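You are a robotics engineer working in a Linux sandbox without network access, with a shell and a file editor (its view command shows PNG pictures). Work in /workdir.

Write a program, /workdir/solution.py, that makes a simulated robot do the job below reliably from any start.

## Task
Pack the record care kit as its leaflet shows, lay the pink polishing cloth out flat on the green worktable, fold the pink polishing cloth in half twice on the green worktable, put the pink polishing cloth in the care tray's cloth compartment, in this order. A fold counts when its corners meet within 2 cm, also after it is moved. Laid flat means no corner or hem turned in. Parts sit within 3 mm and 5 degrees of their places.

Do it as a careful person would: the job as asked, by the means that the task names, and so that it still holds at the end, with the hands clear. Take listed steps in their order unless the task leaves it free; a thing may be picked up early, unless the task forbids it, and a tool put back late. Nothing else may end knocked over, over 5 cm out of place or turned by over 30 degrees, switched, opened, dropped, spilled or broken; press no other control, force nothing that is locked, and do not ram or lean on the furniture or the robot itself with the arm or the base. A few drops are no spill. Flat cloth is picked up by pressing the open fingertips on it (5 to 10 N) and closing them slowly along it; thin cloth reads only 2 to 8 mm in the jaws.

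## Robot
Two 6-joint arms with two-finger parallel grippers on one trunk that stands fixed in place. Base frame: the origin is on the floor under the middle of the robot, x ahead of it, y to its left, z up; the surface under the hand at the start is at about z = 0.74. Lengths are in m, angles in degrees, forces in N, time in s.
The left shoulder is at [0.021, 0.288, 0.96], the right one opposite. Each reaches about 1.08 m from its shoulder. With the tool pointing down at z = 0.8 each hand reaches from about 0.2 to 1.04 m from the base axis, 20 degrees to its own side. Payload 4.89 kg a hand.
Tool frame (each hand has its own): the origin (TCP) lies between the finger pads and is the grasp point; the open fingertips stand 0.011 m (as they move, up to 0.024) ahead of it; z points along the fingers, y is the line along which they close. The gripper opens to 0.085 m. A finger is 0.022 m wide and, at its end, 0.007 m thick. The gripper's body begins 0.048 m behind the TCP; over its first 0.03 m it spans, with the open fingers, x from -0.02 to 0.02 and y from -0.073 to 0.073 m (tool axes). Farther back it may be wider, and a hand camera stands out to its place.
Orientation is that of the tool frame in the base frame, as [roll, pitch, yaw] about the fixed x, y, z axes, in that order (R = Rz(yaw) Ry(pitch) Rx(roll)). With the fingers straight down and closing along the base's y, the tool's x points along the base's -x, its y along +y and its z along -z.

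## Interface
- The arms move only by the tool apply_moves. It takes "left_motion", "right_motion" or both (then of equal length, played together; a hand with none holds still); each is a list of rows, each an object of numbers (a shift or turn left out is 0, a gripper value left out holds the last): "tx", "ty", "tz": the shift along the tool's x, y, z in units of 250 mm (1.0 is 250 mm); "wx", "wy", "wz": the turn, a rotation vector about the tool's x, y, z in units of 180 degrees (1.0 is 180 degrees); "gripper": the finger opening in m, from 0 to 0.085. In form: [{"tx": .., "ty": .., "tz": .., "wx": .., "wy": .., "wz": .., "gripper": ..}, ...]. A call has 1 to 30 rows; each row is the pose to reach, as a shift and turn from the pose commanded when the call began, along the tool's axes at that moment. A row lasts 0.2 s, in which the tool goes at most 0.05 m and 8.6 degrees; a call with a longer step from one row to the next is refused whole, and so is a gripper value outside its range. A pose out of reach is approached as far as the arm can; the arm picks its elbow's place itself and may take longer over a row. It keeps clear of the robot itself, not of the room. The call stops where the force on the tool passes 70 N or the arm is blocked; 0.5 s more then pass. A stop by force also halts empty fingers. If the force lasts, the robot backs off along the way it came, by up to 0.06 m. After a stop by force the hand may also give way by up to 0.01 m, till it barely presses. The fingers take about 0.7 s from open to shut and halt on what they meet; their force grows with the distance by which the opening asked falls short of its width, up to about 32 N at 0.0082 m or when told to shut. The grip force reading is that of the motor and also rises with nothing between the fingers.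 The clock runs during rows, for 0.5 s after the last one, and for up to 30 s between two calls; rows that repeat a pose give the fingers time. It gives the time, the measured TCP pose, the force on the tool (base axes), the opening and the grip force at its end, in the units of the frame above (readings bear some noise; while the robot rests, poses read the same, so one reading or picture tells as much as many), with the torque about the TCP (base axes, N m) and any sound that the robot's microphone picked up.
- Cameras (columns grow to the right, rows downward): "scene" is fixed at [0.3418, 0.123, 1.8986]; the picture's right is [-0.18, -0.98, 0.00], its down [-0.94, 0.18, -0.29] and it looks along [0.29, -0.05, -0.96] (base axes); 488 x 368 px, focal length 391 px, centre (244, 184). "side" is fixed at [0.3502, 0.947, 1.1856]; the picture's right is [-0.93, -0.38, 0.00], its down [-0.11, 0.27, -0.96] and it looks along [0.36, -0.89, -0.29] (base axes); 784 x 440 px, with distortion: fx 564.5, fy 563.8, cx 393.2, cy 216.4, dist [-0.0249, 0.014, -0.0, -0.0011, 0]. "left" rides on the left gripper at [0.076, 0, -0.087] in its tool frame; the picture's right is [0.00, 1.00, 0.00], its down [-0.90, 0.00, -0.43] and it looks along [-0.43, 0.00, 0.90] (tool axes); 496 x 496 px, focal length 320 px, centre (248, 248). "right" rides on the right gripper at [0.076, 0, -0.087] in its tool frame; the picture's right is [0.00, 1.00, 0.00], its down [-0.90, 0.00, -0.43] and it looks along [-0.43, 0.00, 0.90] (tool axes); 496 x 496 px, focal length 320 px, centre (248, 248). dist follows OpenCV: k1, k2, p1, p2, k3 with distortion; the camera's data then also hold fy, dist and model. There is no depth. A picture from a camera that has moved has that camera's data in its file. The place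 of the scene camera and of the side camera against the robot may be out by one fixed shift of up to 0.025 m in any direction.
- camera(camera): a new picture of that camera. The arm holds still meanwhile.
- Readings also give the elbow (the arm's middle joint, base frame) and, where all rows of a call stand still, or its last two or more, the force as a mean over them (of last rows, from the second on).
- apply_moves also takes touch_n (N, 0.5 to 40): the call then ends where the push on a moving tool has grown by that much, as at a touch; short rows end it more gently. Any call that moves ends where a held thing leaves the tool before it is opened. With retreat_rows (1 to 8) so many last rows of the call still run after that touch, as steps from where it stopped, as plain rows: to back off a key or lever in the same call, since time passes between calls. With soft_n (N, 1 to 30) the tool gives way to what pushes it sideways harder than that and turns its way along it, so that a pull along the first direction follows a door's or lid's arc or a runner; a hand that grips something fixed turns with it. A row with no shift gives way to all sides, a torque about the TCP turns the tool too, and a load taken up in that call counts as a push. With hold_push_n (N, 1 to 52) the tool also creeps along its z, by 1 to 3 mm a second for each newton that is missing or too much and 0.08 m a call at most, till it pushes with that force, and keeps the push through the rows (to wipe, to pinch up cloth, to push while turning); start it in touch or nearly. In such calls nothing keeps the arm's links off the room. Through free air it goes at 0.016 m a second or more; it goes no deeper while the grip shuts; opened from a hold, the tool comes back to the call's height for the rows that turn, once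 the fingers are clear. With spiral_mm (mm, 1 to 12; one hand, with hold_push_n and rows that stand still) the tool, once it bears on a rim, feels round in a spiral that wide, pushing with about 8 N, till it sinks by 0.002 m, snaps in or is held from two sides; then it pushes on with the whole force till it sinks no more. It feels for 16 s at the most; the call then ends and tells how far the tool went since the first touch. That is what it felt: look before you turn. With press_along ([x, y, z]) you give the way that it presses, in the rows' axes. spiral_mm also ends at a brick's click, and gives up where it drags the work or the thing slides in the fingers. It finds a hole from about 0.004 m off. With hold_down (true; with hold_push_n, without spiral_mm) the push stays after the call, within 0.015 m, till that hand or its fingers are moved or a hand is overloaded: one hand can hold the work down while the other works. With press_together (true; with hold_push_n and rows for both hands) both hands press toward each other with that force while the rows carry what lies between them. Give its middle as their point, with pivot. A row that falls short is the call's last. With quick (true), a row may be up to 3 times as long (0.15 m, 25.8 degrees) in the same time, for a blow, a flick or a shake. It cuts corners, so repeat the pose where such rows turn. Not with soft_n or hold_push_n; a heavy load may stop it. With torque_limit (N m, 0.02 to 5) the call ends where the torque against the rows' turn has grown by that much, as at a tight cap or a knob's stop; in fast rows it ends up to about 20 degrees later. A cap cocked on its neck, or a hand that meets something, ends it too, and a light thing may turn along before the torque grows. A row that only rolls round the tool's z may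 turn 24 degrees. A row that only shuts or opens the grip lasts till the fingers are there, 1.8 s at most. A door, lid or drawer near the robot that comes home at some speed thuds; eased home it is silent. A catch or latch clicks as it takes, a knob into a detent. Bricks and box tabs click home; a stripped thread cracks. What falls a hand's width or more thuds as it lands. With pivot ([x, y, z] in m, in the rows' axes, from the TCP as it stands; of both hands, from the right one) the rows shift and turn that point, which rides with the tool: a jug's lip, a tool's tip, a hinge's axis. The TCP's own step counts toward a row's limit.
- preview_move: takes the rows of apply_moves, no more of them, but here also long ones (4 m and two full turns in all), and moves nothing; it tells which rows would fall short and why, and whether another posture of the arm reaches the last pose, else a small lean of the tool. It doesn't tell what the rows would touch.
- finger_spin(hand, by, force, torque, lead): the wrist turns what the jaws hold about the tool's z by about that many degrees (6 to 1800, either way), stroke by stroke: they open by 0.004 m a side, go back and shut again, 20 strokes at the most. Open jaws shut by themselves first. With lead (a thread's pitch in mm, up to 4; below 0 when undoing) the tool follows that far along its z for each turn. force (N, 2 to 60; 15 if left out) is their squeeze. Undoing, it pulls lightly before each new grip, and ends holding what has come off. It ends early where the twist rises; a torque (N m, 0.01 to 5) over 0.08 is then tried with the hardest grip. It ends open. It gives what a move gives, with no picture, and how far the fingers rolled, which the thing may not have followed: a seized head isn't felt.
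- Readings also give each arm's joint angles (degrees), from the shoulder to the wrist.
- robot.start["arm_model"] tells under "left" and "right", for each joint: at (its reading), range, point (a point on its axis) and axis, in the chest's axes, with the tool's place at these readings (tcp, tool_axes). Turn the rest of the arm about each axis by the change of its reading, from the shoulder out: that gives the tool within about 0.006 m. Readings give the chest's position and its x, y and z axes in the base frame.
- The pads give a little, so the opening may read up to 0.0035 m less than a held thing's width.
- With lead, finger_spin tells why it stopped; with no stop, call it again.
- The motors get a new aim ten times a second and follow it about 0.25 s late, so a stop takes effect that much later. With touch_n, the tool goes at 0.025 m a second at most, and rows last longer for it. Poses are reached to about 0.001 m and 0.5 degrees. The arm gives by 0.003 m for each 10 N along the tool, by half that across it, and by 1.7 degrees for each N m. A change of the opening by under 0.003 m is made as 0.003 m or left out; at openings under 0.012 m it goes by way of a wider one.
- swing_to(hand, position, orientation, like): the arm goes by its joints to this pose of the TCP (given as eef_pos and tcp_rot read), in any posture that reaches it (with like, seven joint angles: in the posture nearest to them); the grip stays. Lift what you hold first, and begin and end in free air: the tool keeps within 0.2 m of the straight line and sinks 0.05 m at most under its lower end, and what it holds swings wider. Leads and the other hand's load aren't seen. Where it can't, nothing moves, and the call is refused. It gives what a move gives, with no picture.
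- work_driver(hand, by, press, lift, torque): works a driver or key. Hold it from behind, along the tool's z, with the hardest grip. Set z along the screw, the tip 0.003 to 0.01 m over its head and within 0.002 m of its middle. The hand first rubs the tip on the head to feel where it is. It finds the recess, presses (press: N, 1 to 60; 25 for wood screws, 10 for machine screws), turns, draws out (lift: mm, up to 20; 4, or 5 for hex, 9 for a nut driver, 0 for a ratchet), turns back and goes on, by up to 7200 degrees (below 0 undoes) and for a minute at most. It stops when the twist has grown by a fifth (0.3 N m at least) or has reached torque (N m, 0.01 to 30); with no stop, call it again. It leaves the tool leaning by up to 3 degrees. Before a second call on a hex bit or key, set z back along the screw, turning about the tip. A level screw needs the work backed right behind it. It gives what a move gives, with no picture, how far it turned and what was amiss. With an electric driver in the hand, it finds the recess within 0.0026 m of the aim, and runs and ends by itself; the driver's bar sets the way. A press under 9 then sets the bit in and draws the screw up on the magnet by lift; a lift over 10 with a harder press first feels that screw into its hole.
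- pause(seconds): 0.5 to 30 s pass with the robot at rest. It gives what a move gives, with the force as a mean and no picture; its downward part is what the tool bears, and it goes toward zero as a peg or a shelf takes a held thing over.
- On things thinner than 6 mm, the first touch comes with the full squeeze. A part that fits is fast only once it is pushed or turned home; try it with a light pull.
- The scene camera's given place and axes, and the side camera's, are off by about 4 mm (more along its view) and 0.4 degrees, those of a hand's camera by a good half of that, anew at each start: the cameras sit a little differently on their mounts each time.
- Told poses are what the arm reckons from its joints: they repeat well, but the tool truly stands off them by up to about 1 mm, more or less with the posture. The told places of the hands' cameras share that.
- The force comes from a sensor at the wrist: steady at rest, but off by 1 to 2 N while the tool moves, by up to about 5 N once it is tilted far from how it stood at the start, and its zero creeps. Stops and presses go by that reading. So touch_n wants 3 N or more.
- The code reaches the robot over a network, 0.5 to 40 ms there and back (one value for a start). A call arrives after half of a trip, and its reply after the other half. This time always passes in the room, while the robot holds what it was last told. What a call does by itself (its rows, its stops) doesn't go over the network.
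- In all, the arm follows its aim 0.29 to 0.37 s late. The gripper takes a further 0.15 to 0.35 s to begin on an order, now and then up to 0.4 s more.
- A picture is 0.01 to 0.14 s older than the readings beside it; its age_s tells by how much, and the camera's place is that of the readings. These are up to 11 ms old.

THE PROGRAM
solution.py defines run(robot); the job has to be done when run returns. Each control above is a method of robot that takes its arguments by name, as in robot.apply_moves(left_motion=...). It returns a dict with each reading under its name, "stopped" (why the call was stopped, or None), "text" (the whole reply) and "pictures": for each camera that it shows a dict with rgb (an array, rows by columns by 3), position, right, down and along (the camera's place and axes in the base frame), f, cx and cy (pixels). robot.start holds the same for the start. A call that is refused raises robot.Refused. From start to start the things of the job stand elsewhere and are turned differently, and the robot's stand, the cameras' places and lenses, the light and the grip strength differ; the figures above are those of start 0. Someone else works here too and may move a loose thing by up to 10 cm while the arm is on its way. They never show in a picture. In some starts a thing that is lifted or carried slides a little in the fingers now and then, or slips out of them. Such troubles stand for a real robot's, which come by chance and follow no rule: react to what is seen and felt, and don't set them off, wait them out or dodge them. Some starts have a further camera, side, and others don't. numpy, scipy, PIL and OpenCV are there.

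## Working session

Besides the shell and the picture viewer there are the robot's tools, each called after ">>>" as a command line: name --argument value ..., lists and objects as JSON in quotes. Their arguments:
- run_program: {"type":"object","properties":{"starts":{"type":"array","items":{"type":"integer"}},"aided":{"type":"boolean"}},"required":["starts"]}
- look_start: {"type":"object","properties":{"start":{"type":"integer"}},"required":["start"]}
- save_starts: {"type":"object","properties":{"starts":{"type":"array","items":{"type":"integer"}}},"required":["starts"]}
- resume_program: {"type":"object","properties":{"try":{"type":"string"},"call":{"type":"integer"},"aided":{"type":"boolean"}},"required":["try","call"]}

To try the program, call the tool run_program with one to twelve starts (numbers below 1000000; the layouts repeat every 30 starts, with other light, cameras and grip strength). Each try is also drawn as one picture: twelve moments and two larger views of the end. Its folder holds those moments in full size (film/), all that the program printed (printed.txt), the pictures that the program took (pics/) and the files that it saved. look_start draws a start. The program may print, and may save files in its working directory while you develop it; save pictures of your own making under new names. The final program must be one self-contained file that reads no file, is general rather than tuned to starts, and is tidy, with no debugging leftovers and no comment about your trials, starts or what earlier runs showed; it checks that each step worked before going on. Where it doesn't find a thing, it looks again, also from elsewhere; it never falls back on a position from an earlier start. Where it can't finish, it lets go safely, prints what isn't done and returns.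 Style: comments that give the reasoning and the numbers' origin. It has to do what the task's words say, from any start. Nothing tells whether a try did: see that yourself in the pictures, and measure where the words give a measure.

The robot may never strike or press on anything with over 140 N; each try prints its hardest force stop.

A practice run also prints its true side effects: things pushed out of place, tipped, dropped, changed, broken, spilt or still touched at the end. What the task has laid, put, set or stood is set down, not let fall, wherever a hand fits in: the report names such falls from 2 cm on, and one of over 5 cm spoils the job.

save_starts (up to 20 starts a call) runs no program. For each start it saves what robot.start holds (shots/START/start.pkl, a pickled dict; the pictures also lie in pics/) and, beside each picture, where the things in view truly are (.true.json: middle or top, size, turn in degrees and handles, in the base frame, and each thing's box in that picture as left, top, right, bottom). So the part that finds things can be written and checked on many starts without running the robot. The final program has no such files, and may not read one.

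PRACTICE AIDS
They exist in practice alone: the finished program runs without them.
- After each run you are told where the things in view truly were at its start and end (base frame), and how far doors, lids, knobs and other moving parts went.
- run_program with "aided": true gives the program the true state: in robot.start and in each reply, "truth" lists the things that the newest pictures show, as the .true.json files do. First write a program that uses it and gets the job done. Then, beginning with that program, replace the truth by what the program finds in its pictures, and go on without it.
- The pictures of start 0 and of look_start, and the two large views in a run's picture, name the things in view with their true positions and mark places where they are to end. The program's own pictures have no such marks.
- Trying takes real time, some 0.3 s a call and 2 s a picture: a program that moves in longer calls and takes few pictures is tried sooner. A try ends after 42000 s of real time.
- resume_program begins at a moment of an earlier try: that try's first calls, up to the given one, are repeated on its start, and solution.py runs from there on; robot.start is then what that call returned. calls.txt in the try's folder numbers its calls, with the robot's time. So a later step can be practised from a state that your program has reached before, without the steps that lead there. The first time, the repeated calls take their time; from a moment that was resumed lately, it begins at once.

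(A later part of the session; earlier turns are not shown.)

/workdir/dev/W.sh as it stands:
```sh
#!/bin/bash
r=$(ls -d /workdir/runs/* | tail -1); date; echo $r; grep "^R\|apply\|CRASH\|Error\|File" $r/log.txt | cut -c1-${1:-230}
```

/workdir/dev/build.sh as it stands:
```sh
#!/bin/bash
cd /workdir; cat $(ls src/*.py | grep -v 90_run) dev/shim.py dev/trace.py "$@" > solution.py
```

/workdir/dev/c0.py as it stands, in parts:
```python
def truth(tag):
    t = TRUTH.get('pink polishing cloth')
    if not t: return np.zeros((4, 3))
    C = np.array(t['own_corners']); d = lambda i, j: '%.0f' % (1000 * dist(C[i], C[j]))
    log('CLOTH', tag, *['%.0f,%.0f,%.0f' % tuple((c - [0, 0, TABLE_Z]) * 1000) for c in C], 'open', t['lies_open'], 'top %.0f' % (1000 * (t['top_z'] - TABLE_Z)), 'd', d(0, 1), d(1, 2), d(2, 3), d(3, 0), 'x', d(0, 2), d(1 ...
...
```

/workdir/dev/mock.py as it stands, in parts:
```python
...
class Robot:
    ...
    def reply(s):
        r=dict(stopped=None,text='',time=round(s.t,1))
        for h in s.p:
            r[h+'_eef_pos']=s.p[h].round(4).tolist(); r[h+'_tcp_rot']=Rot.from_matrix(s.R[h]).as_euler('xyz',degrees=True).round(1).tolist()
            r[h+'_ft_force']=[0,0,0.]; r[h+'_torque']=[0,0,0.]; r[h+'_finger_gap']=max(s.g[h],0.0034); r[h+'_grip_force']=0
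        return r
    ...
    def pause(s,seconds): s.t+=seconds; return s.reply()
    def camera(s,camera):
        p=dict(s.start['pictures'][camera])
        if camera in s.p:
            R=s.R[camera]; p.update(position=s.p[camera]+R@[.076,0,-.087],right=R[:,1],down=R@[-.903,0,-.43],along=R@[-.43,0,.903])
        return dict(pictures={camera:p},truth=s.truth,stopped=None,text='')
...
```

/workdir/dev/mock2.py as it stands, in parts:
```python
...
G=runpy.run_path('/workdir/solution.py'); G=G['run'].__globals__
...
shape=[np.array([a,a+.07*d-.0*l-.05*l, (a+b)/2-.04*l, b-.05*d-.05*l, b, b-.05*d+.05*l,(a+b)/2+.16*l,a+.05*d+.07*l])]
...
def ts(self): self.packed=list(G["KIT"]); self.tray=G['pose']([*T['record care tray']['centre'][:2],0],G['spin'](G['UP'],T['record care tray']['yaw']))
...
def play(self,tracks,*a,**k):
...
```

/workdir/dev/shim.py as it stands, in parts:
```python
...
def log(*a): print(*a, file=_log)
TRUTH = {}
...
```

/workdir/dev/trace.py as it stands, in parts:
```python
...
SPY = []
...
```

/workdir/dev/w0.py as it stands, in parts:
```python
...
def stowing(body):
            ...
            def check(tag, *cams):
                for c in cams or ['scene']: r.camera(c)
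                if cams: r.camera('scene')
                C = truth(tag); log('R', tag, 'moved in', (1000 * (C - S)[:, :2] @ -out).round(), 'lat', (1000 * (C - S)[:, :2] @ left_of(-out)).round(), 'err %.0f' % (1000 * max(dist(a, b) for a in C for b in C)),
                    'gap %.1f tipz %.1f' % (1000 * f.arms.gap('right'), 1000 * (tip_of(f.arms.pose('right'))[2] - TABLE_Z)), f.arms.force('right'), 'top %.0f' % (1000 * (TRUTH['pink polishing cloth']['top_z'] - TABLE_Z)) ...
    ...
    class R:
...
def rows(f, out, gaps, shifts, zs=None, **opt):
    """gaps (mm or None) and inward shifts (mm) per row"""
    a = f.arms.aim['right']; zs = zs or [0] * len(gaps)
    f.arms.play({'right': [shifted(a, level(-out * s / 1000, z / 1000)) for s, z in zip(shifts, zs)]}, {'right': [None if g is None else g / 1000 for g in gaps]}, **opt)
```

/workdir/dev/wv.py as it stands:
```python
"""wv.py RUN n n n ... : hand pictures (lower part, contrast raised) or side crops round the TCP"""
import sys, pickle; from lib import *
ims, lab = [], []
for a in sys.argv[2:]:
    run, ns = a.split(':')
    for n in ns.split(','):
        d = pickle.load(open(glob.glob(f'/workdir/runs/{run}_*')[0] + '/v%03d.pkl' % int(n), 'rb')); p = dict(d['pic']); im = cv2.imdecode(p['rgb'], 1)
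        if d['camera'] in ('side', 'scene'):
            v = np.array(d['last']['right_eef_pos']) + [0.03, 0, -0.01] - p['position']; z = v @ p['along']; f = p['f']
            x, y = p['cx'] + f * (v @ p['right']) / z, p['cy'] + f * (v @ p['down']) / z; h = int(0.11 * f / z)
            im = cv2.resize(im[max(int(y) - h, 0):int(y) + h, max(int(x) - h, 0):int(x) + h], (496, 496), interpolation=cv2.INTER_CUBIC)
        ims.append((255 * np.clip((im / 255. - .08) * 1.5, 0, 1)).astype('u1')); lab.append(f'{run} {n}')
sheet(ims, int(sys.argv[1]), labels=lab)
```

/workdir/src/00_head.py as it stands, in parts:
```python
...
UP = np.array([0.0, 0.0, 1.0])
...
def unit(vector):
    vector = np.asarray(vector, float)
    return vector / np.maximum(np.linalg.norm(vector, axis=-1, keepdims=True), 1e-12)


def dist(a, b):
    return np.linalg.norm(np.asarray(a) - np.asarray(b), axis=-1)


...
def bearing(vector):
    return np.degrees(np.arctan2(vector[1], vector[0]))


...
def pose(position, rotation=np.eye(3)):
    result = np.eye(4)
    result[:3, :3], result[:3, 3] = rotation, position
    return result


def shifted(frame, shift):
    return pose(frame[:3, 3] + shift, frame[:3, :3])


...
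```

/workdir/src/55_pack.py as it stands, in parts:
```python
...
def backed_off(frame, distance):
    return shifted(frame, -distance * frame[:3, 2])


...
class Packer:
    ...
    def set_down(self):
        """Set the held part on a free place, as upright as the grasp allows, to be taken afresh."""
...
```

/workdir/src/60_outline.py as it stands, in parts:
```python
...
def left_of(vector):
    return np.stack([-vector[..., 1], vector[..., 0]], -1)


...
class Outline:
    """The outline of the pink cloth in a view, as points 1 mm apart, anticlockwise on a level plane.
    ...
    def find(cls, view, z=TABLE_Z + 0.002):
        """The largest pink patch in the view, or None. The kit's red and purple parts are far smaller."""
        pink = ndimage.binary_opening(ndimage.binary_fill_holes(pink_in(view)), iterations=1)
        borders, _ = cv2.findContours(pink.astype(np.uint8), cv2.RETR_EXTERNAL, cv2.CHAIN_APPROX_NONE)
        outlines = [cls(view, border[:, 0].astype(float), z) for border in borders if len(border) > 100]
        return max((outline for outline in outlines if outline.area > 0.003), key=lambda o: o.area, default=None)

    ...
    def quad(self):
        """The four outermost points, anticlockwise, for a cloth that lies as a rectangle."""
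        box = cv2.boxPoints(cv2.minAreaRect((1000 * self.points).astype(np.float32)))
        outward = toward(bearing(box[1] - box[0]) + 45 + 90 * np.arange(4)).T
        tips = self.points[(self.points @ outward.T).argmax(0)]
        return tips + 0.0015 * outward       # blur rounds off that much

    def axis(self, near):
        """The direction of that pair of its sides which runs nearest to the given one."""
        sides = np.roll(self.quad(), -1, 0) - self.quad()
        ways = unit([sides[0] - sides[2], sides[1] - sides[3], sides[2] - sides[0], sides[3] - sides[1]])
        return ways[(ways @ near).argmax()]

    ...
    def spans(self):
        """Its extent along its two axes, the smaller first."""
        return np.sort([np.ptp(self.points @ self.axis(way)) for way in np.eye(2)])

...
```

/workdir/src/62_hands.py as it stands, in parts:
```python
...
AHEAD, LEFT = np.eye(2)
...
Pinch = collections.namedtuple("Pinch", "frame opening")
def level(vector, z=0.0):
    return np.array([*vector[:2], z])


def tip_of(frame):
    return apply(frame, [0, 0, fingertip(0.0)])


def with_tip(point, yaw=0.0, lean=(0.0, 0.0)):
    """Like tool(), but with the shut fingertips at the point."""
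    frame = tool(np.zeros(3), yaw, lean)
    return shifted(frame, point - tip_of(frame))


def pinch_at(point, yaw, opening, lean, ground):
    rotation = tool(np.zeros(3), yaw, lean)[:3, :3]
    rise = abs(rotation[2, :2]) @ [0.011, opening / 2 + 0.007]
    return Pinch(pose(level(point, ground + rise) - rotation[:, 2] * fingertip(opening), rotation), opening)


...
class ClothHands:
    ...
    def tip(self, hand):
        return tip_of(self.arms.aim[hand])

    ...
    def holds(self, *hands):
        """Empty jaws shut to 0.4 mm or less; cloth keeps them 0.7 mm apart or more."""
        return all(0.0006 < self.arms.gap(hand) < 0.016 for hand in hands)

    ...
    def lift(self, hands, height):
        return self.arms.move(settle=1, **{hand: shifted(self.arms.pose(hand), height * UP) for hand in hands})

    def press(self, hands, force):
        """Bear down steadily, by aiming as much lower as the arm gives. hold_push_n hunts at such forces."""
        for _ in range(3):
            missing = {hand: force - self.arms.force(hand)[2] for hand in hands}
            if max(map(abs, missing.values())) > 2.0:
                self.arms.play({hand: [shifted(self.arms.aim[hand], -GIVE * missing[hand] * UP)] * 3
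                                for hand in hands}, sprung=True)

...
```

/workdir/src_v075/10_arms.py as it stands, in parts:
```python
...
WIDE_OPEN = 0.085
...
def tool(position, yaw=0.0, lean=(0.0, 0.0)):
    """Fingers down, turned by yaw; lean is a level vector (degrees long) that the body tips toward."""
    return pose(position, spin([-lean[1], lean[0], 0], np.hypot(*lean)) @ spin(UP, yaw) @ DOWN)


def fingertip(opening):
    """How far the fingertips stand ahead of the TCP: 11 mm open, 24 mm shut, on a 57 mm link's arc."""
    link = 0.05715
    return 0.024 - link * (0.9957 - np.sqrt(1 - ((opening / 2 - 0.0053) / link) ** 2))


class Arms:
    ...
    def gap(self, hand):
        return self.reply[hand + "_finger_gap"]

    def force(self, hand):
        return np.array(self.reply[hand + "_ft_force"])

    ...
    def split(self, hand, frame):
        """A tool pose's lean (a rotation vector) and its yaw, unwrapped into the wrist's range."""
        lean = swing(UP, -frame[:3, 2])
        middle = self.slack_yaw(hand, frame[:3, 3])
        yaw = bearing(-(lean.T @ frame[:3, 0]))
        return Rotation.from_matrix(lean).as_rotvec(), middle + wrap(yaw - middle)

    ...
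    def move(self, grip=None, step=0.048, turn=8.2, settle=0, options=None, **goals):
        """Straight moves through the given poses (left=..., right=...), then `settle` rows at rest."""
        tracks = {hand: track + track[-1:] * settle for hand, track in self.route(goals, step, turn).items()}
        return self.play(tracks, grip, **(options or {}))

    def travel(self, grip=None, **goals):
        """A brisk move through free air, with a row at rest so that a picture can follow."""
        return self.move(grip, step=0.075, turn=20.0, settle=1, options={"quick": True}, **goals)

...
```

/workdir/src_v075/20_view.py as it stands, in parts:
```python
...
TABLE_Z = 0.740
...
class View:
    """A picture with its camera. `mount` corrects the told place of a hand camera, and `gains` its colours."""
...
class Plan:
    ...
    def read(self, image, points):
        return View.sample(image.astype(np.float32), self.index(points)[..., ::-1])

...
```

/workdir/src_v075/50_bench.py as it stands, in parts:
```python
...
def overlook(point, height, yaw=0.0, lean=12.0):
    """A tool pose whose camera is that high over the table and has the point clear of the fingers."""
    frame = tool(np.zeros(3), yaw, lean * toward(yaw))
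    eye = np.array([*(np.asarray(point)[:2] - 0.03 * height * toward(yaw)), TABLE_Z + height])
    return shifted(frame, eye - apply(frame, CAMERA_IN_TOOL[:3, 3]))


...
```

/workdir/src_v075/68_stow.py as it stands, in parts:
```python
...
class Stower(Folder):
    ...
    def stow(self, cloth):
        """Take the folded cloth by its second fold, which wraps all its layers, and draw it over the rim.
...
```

View /tmp/m.png

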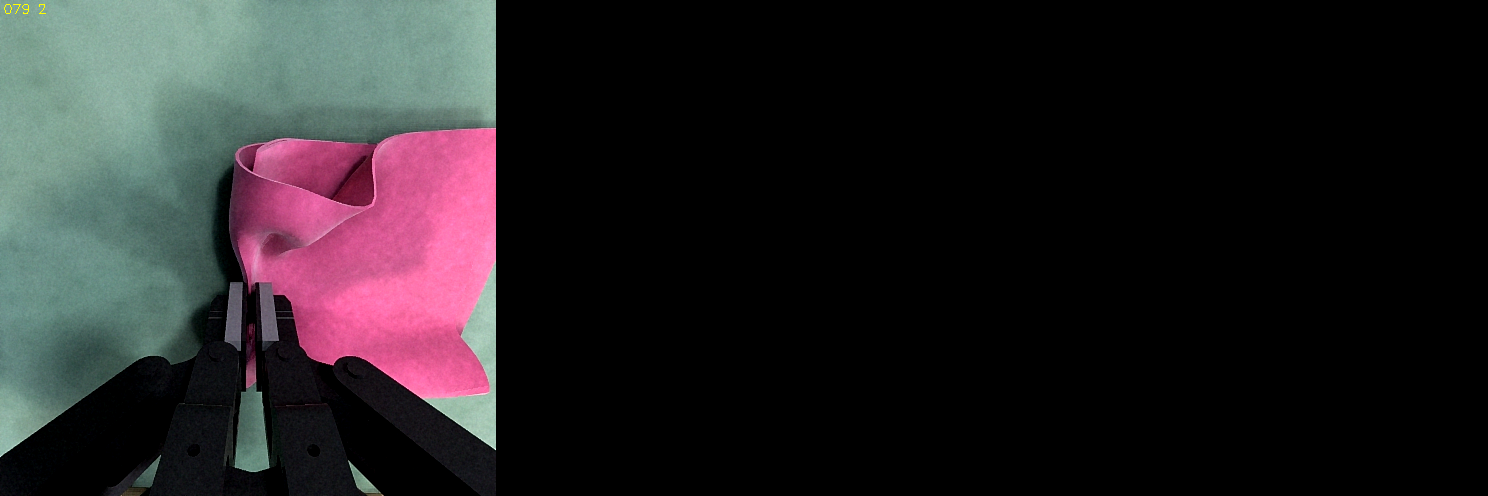

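```bash
cd /workdir; cat >> dev/w0.py <<'E'
def nip(f, edge, out, bite, opening=0.027, lean=5, force=8, lead=0.0):
    yaw = bearing(out) + 90
    pinch = pinch_at(edge + (opening / 2 - bite) * out, yaw, opening, lean * out, TABLE_Z)
    f.arms.travel(grip={'right': opening}, right=shifted(pinch.frame, 0.04 * UP)); f.set_down(right=pinch); f.press(['right'], force)
    g = 1000 * f.arms.gap('right'); G = list(np.linspace(g, 13, 4)[1:]); S = [(g - x) / 2 + lead for x in G] + [(g - 5) / 2 + lead]
    rows(f, out, G + [0] + [None] * 3, [0.5] + S + S[-1:] * 2, sprung=True)
    log('R nip bite %.0f' % (1000 * bite), f.arms.reply['stopped'], 'gap %.1f tipz %.1f' % (1000 * f.arms.gap('right'), 1000 * (tip_of(f.arms.pose('right'))[2] - TABLE_Z)), f.arms.force('right'))
    f.lift(['right'], 0.010)
def put_back(f, out):
    p, yaw = f.tip('right')[:2], f.yaw('right')
    f.arms.move(step=0.02, settle=1, right=[with_tip(level(p + 0.015 * out, TABLE_Z + 0.04), yaw), with_tip(level(p + 0.03 * out, TABLE_Z + 0.006), yaw)])
    f.arms.play({'right': [shifted(f.arms.aim['right'], level(run * out)) for run in (0, 0.004, 0.008, 0.012, 0.012)]}, {'right': [0.016, 0.023, 0.030, None, None]})
    f.arms.move(right=backed_off(f.arms.aim['right'], 0.05))
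def sight(f, near):
    f.arms.travel(grip={'right': WIDE_OPEN}, right=overlook(near, 0.34, 0))
    p = SPY[0].camera('right')['pictures']['right']; o = Outline.find(View(p, opening=0.085), TABLE_Z + 0.004); out = o.axis(-AHEAD)
    return o.edge(out), out, o
E
cat > dev/w1.py <<'E'
def body(r, f, out, cloth):
    edge = cloth.edge(out); f.lift(['right'], 0.06)
    seen, _, o = sight(f, cloth.middle); off = edge - seen; log('R off', off, o.spans())
    for k, bite in enumerate((0.014, 0.014, 0.018)):
        nip(f, edge, out, bite); f.check('closed', 'right')
        if k == 2 or not f.holds('right'): break
        put_back(f, out); edge, out, o = sight(f, edge - 0.04 * out); edge = edge + off; f.check('free'); log('R spans', o.spans())
    cloth = types.SimpleNamespace(axis=lambda near: out, edge=lambda o: edge, middle=edge - 0.067 * out)
    f.take = lambda **k: True; f.stow(cloth); f.check('tray')
run = stowing(body)
E
dev/build.sh dev/c0.py dev/w0.py dev/w1.py; cat > /tmp/dry.py <<'E'
import sys,os,runpy,numpy as np
sys.argv=['x','1']
src=open('/workdir/dev/mock2.py').read().split("def ts(self)")[0]
exec(src)
shape[0]=np.array([.56,.2])+np.array([[-1,-1],[1,-1],[1,1],[-1,1.]])*.066
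G['Bench'].clearance=lambda *a,**k:1
F=G['with_tip'](np.array([.5,.2,.745]),-78); r.p['right']=F[:3,3].copy(); r.R['right']=F[:3,:3].copy()
r.start={**r.start, **r.pause(seconds=.5)} if hasattr(r,'pause') else r.start
G['ClothHands'].holds=lambda s,*h: True
G['run'](r); print(open('log.txt').read()[-2500:])
E
python /tmp/dry.py 2>&1 | cut -c1-170 | tail -30
```

```text
CLOTH free 762,466,20 750,364,1 830,269,1 659,335,1 open 0.32 top 56 d 104 124 183 168 x 209 96
R free moved in [0. 0. 0. 0.] lat [0. 0. 0. 0.] err 209 gap 85.0 tipz 215.6 [0. 0. 0.] top 56
R spans [0.1309 0.1319]
 [37] apply 6 {'quick': True} real 0/0 t 36.6  ('r', [0.497, 0.1988, 0.8054], [175.0, 0.0, 90.2], [0, 0, 0.0], 0.027) 
 [38] apply 3  real 0/0 t 37.7  ('r', [0.497, 0.1988, 0.7953], [175.0, 0.0, 90.1], [0, 0, 0.0], 0.027) 
 [39] apply 4  real 0/0 t 39.0  ('r', [0.4971, 0.1988, 0.7684], [175.0, 0.0, 90.2], [0, 0, 0.0], 0.027) 
 [40] apply 3  real 0/0 t 40.1  ('r', [0.4971, 0.1988, 0.7653], [175.0, 0.0, 90.2], [0, 0, 0.0], 0.027) 
 [41] apply 3  real 0/0 t 41.2  ('r', [0.4971, 0.1988, 0.7623], [175.0, 0.0, 90.2], [0, 0, 0.0], 0.027) 
 [42] apply 3  real 0/0 t 42.3  ('r', [0.4971, 0.1988, 0.7592], [175.0, 0.0, 90.2], [0, 0, 0.0], 0.027) 
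 [43] apply 7  real 0/0 t 44.2  ('r', [0.5081, 0.1988, 0.7592], [175.0, 0.0, 90.2], [0, 0, 0.0], 0.0034) 
R nip bite 18 None gap 3.4 tipz -4.7 [0. 0. 0.]
 [44] apply 2  real 0/0 t 45.1  ('r', [0.5081, 0.1988, 0.7692], [175.0, 0.0, 90.2], [0, 0, 0.0], 0.0034) 
 [45] pic v011 right 
 [46] pic v012 scene 
CLOTH closed 762,466,20 750,364,1 830,269,1 659,335,1 open 0.32 top 56 d 104 124 183 168 x 209 96
R closed moved in [0. 0. 0. 0.] lat [0. 0. 0. 0.] err 209 gap 3.4 tipz 5.3 [0. 0. 0.] top 56
> stow 
 [47] apply 27  real 0/0 t 51.0  ('r', [0.677, 0.022, 0.826], [180.0, 0.0, 180.0], [0, 0, 0.0], 0.0034) 
 [48] apply 10  real 0/0 t 53.5  ('r', [0.677, -0.121, 0.785], [180.0, 0.0, 180.0], [0, 0, 0.0], 0.0034) 
 [49] apply 5  real 0/0 t 55.0  ('r', [0.677, -0.133, 0.785], [180.0, 0.0, 180.0], [0, 0, 0.0], 0.03) 
 [50] pic v013 scene stow:
CLOTH letgo 762,466,20 750,364,1 830,269,1 659,335,1 open 0.32 top 56 d 104 124 183 168 x 209 96
 [51] apply 1  real 0/0 t 55.7  ('r', [0.677, -0.133, 0.785], [180.0, 0.0, 180.0], [0, 0, 0.0], 0.03) 
 [52] apply 3  real 0/0 t 56.8  ('r', [0.677, -0.133, 0.835], [180.0, 0.0, 180.0], [0, 0, 0.0], 0.03) 
< stow  -> None
 [53] pic v014 scene 
CLOTH tray 762,466,20 750,364,1 830,269,1 659,335,1 open 0.32 top 56 d 104 124 183 168 x 209 96
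R tray moved in [0. 0. 0. 0.] lat [0. 0. 0. 0.] err 209 gap 30.0 tipz 71.0 [0. 0. 0.] top 56
DONE
```

>>> resume_program --try "076_start1021" --call 251 --aided true

```text
start 1021: the program ran to its end; ended at 382 s after 20 calls; force stops 0; side effects: none; picture: runs/080_start1021/film.png
truly, at the start (base frame, m): record care tray middle [0.677, -0.2, 0.761], turned -90.0 degrees; blue cleaner bottle middle [0.556, 0.121, 0.788], turned 67.0 degrees; orange cleaner bottle middle [0.53, -0.385, 0.776], turned -93.0 degrees; yellow stylus brush middle [0.53, -0.082, 0.774], turned -90.0 degrees; silver record weight middle [0.446, -0.027, 0.768], turned 152.0 degrees; black stylus scale middle [0.465, -0.365, 0.76], turned -84.0 degrees; walnut record brush middle [0.461, -0.23, 0.765], turned -104.0 degrees; green bubble level middle [0.478, -0.118, 0.76], turned -64.0 degrees; brass spindle adapter middle [0.53, -0.31, 0.765], turned -88.0 degrees; red stylus box middle [0.53, -0.148, 0.762], turned -85.0 degrees; purple stylus gel pot middle [0.533, -0.232, 0.762], turned -95.0 degrees; pink polishing cloth middle [0.75, 0.341, 0.758], its own corners [[0.761, 0.466, 0.76], [0.75, 0.364, 0.741], [0.83, 0.269, 0.741], [0.659, 0.336, 0.741]], 32% lying open; green worktable top [0.72, -0.18, 0.74], turned -90.0 degrees; care tray's cloth compartment top [0.677, -0.079, 0.755], turned -90.0 degrees; beige work board middle [0.605, -0.2, 0.744], turned -90.0 degrees
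truly, at the end (base frame, m): record care tray middle [0.677, -0.2, 0.761], turned -90.0 degrees; blue cleaner bottle middle [0.735, -0.254, 0.802], turned 85.0 degrees; orange cleaner bottle middle [0.735, -0.317, 0.782], turned -107.0 degrees; yellow stylus brush middle [0.734, -0.375, 0.78], turned -136.0 degrees; silver record weight middle [0.675, -0.264, 0.774], turned 153.0 degrees; black stylus scale middle [0.677, -0.36, 0.766], turned -90.0 degrees; walnut record brush middle [0.615, -0.287, 0.771], turned 90.0 degrees; green bubble level middle [0.614, -0.379, 0.766], turned -154.0 degrees; brass spindle adapter middle [0.735, -0.195, 0.771], turned 4.0 degrees; red stylus box middle [0.675, -0.193, 0.768], turned 180.0 degrees; purple stylus gel pot middle [0.617, -0.194, 0.768], turned 12.0 degrees; pink polishing cloth middle [0.563, 0.192, 0.744], its own corners [[0.605, 0.267, 0.748], [0.613, 0.259, 0.745], [0.615, 0.262, 0.742], [0.602, 0.263, 0.741]], 28% lying open; green worktable top [0.72, -0.18, 0.74], turned -90.0 degrees; care tray's cloth compartment top [0.677, -0.079, 0.755], turned -90.0 degrees; beige work board middle [0.605, -0.2, 0.744], turned -90.0 degrees
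```

```bash
cd /workdir; dev/W.sh | head -20; cd dev; python wv.py 3 080:3
```

```text
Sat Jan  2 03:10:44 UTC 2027
/workdir/runs/080_start1021
R pose [0.4936 0.1733 0.7678] out [-0.9759 -0.2181] [ 0.4 -0.3  0.1] corners z [8. 4. 2. 1.] in [124. 128. 131. 118.] lat [64. 55. 57. 61.]
 [2] apply 3  real 3/4 t 355.4  ('r', [0.4935, 0.1733, 0.8277], [175.0, 0.0, 102.6], [1.2, -0.3, -0.5], 0.0401)
 [3] apply 6 {'quick': True} real 2/5 t 357.2  ('r', [0.6005, 0.1867, 0.9796], [179.8, -12.0, 180.0], [-0.5, -1.0, -0.1], 0.0852)
R off [-0.0027 -0.0018] [0.1343 0.1356]
 [5] apply 6 {'quick': True} real 2/9 t 359.1  ('r', [0.4881, 0.1717, 0.805], [174.7, 0.2, 102.2], [0.7, -0.3, -0.3], 0.0276)
 [6] apply 3  real 1/10 t 360.3  ('r', [0.4884, 0.1716, 0.796], [174.9, -0.2, 102.7], [0.5, -0.8, 0.3], 0.0276)
 [7] apply 4  real 5/15 t 361.8  ('r', [0.4881, 0.1721, 0.7675], [175.0, -0.2, 102.7], [0.9, -0.1, 0.6], 0.0276)
 [8] apply 3  real 5/20 t 363.0  ('r', [0.4881, 0.1722, 0.7664], [174.8, -0.2, 102.7], [0.0, -0.8, 2.9], 0.0276)
 [9] apply 3  real 6/26 t 364.2  ('r', [0.4885, 0.1725, 0.7659], [175.0, 0.0, 102.7], [0.1, -1.3, 6.4], 0.0276)
 [10] apply 7  real 17/43 t 367.4 stopped in row 7 (right hand): the held thing left the tool; the commanded pose is now the measured one ('r', [0.4991, 0.1759, 0.7663], [174.8, 0.1, 102.7], [0.6, -0.3, 2.4], 0.0) stopped in row 7
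R nip bite 14 stopped in row 7 (right hand): the held thing left the tool; the commanded pose is now the measured one gap 0.0 tipz 2.4 [ 0.6 -0.3  2.4]
 [11] apply 2  real 4/47 t 368.5  ('r', [0.4989, 0.1758, 0.7762], [174.9, 0.1, 102.7], [1.2, -0.7, -0.7], 0.0)
R closed moved in [3. 5. 5. 5.] lat [3. 3. 3. 3.] err 13 gap 0.0 tipz 12.3 [ 1.2 -0.7 -0.7] top 25
 [14] apply 29  real 11/59 t 375.0  ('r', [0.677, 0.022, 0.8258], [179.6, 0.3, 179.9], [0.4, -0.4, -0.1], 0.0)
 [15] apply 10  real 3/62 t 377.6  ('r', [0.6776, -0.1206, 0.7856], [180.0, -0.1, 179.9], [0.5, -0.4, 0.0], 0.0)
 [16] apply 5  real 3/65 t 379.6  ('r', [0.6771, -0.1329, 0.7849], [180.0, -0.1, 180.0], [0.4, 2.0, -1.1], 0.0295)
 [18] apply 1  real 2/67 t 380.5  ('r', [0.6771, -0.1329, 0.7849], [180.0, -0.1, 180.0], [0.2, 2.1, -1.0], 0.0295)
 [19] apply 2  real 1/69 t 381.6  ('r', [0.6774, -0.1334, 0.8348], [-179.9, 0.0, 179.9], [0.6, -0.7, -0.7], 0.03)
```

View /tmp/m.png

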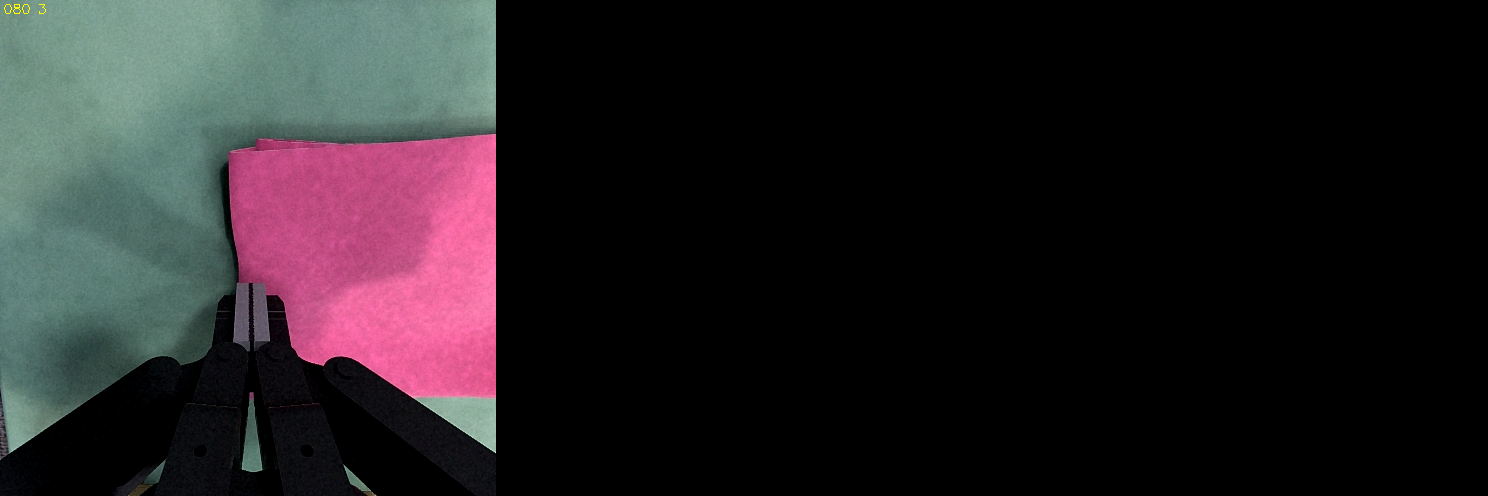

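```bash
cd /workdir; cat >> dev/w0.py <<'E'
def held_pose(P, out, gap, lean):
    R = tool(np.zeros(3), bearing(out) + 90, lean * out)[:3, :3]; s = np.sign(R[:2, 1] @ -out)
    inner, outer = (R @ [0, k * s * (gap / 2 + 0.0035), fingertip(gap)] for k in (1, -1))
    low = min(inner[2] - 0.0035, outer[2]) - 0.0035 * abs(np.sin(np.radians(lean)))
    return pose([*(P - inner[:2]), TABLE_Z - low], R)
def nip2(f, edge, out, bite, marks, force=17):
    """marks: (gap mm, lean) per row"""
    P = edge - (bite + 0.0035) * out; M = [(g / 1000, l) for g, l in marks]; first = held_pose(P, out, *M[0])
    f.arms.travel(grip={'right': M[0][0]}, right=shifted(first, 0.04 * UP)); f.set_down(right=Pinch(shifted(first, -0.002 * UP), M[0][0])); f.press(['right'], force)
    off = f.arms.aim['right'][:3, 3] - first[:3, 3]; F0 = f.arms.force('right')
    T = [shifted(held_pose(P, out, g, l), off) for g, l in M]; G = [g if g > 0.012 else 0.0 for g, l in M[1:]]
    for k in range(3):
        if k: T, G = T[-2:], G[-1:]
        f.arms.play({'right': T + T[-1:] * 2}, {'right': G + [None] * 3}, sprung=True)
        if not f.arms.reply['stopped']: break
        log('R stopped', f.arms.reply['stopped'][:40], f.arms.gap('right'))
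        if f.arms.gap('right') < 0.008: break
    log('R nip', 'gap %.1f tipz %.1f' % (1000 * f.arms.gap('right'), 1000 * (tip_of(f.arms.pose('right'))[2] - TABLE_Z)), F0, f.arms.force('right'))
    f.lift(['right'], 0.010)
def plain(opening, lean=5): return [(g, lean) for g in np.linspace(opening, 13, round((opening - 13) / 4.5) + 1)] + [(5, lean)]
SCOOP = [(37, 5), (32, 5), (27, 5), (23, 4), (23, -3), (23, -10), (19.5, -17), (16, -20), (13, -17), (5, -10), (5, -3)]
def variant_nip(f, name, o, off):
    out = o.axis(-AHEAD); edge = o.edge(out) + off; hem = -left_of(out)
    if name == 'hem': nip2(f, edge + 0.022 * hem, out, 0.024, plain(37))
    if name == 'mid': nip2(f, edge, out, 0.022, plain(35))
    if name == 'big': nip2(f, edge, out, 0.038, plain(50, 4))
    if name == 'scoop': nip2(f, edge, out, 0.026, SCOOP, 14)
    if name == 'corner':
        out = unit(out - hem); Q = o.quad(); nip2(f, Q[(Q @ out).argmax()] + off, out, 0.028, plain(40), 12)
    return out
def corners_now(tag, f, S):
    SPY[0].camera('scene'); C = truth(tag).copy(); top = ORD[0]; u = AXS[0]
    rel = lambda X: X[top, :2] - np.delete(X, top, 0)[:, :2].mean(0)
    d = 1000 * (rel(C) - rel(S)); log('R', tag, 'top moved in %.0f lat %.0f' % (d @ u, d @ left_of(u)), 'err %.0f' % (1000 * max(dist(a, b) for a in C for b in C)), 'in', (1000 * (C - C[top])[:, :2] @ u).round(), 'lat', (1000 * (C - C[top])[:, :2] @ left_of(u)).round(), 'gap %.1f' % (1000 * f.arms.gap('right')), 'top %.0f' % (1000 * (TRUTH['pink polishing cloth']['top_z'] - TABLE_Z)), 'real %.0f' % (_time.time() - SPY[0].t0))
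    return C
ORD = [0]; AXS = [AHEAD]
def series(f, names, o, off):
    SPY[0].camera('scene'); S = truth('s').copy(); ORD[0] = S[:, 2].argmax()
    for name in names:
        AXS[0] = o.axis(AHEAD); out = variant_nip(f, name, o, off); SPY[0].camera('right'); corners_now(name + ' closed', f, S)
        if f.holds('right'): put_back(f, out)
        else: f.lift(['right'], 0.05)
        o = sight(f, o.middle + 0.03 * out)[2]; S = corners_now(name + ' free', f, S); log('R spans', (1000 * o.spans()).round())
E
cat > dev/w1.py <<'E'
def body(r, f, out, cloth):
    edge = cloth.edge(out); f.lift(['right'], 0.06)
    seen, _, o = sight(f, cloth.middle)
    series(f, ['hem', 'scoop', 'big', 'corner'], o, edge - seen)
run = stowing(body)
E
dev/build.sh dev/c0.py dev/w0.py dev/w1.py; python /tmp/dry.py 2>&1 | cut -c1-170 | tail -22; grep -n "CRASH\|Refus" /tmp/mock/log.txt
```

```text
 [56] apply 4  real 0/0 t 57.6  ('r', [0.499, 0.1367, 0.7656], [175.0, 0.0, 135.2], [0, 0, 0.0], 0.04) 
 [57] apply 3  real 0/0 t 58.7  ('r', [0.499, 0.1367, 0.761], [175.0, 0.0, 135.2], [0, 0, 0.0], 0.04) 
 [58] apply 3  real 0/0 t 59.8  ('r', [0.499, 0.1367, 0.7565], [175.0, 0.0, 135.2], [0, 0, 0.0], 0.04) 
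 [59] apply 3  real 0/0 t 60.9  ('r', [0.499, 0.1367, 0.7519], [175.0, 0.0, 135.2], [0, 0, 0.0], 0.04) 
 [60] apply 10  real 0/0 t 63.4  ('r', [0.5112, 0.1489, 0.7547], [175.0, 0.0, 135.1], [0, 0, 0.0], 0.0034) 
R nip gap 3.4 tipz -9.2 [0. 0. 0.] [0. 0. 0.]
 [61] apply 2  real 0/0 t 64.3  ('r', [0.5112, 0.1489, 0.7647], [175.0, 0.0, 135.1], [0, 0, 0.0], 0.0034) 
 [62] pic v016 right 
 [63] pic v017 scene 
CLOTH corner closed 762,466,20 750,364,1 830,269,1 659,335,1 open 0.32 top 56 d 104 124 183 168 x 209 96
R corner closed top moved in 0 lat 0 err 209 in [   0.  -12.   67. -103.] lat [   0. -102. -197. -131.] gap 3.4 top 56 real 0
 [64] apply 6  real 0/0 t 66.0  ('r', [0.4915, 0.1291, 0.77], [180.0, 0.0, 135.1], [0, 0, 0.0], 0.0034) 
 [65] apply 5  real 0/0 t 67.5  ('r', [0.4831, 0.1206, 0.77], [180.0, 0.0, 135.1], [0, 0, 0.0], 0.03) 
 [66] apply 2  real 0/0 t 68.4  ('r', [0.4831, 0.1206, 0.82], [180.0, 0.0, 135.1], [0, 0, 0.0], 0.03) 
 [67] apply 4 {'quick': True} real 0/0 t 69.7  ('r', [0.5851, 0.1786, 0.9791], [180.0, -12.0, 180.0], [0, 0, 0.0], 0.085) 
 [68] pic v018 right 
 [69] pic v019 scene 
CLOTH corner free 762,466,20 750,364,1 830,269,1 659,335,1 open 0.32 top 56 d 104 124 183 168 x 209 96
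R corner free top moved in 0 lat 0 err 209 in [   0.  -12.   67. -103.] lat [   0. -102. -197. -131.] gap 85.0 top 56 real 0
R spans [132. 132.]
DONE
```

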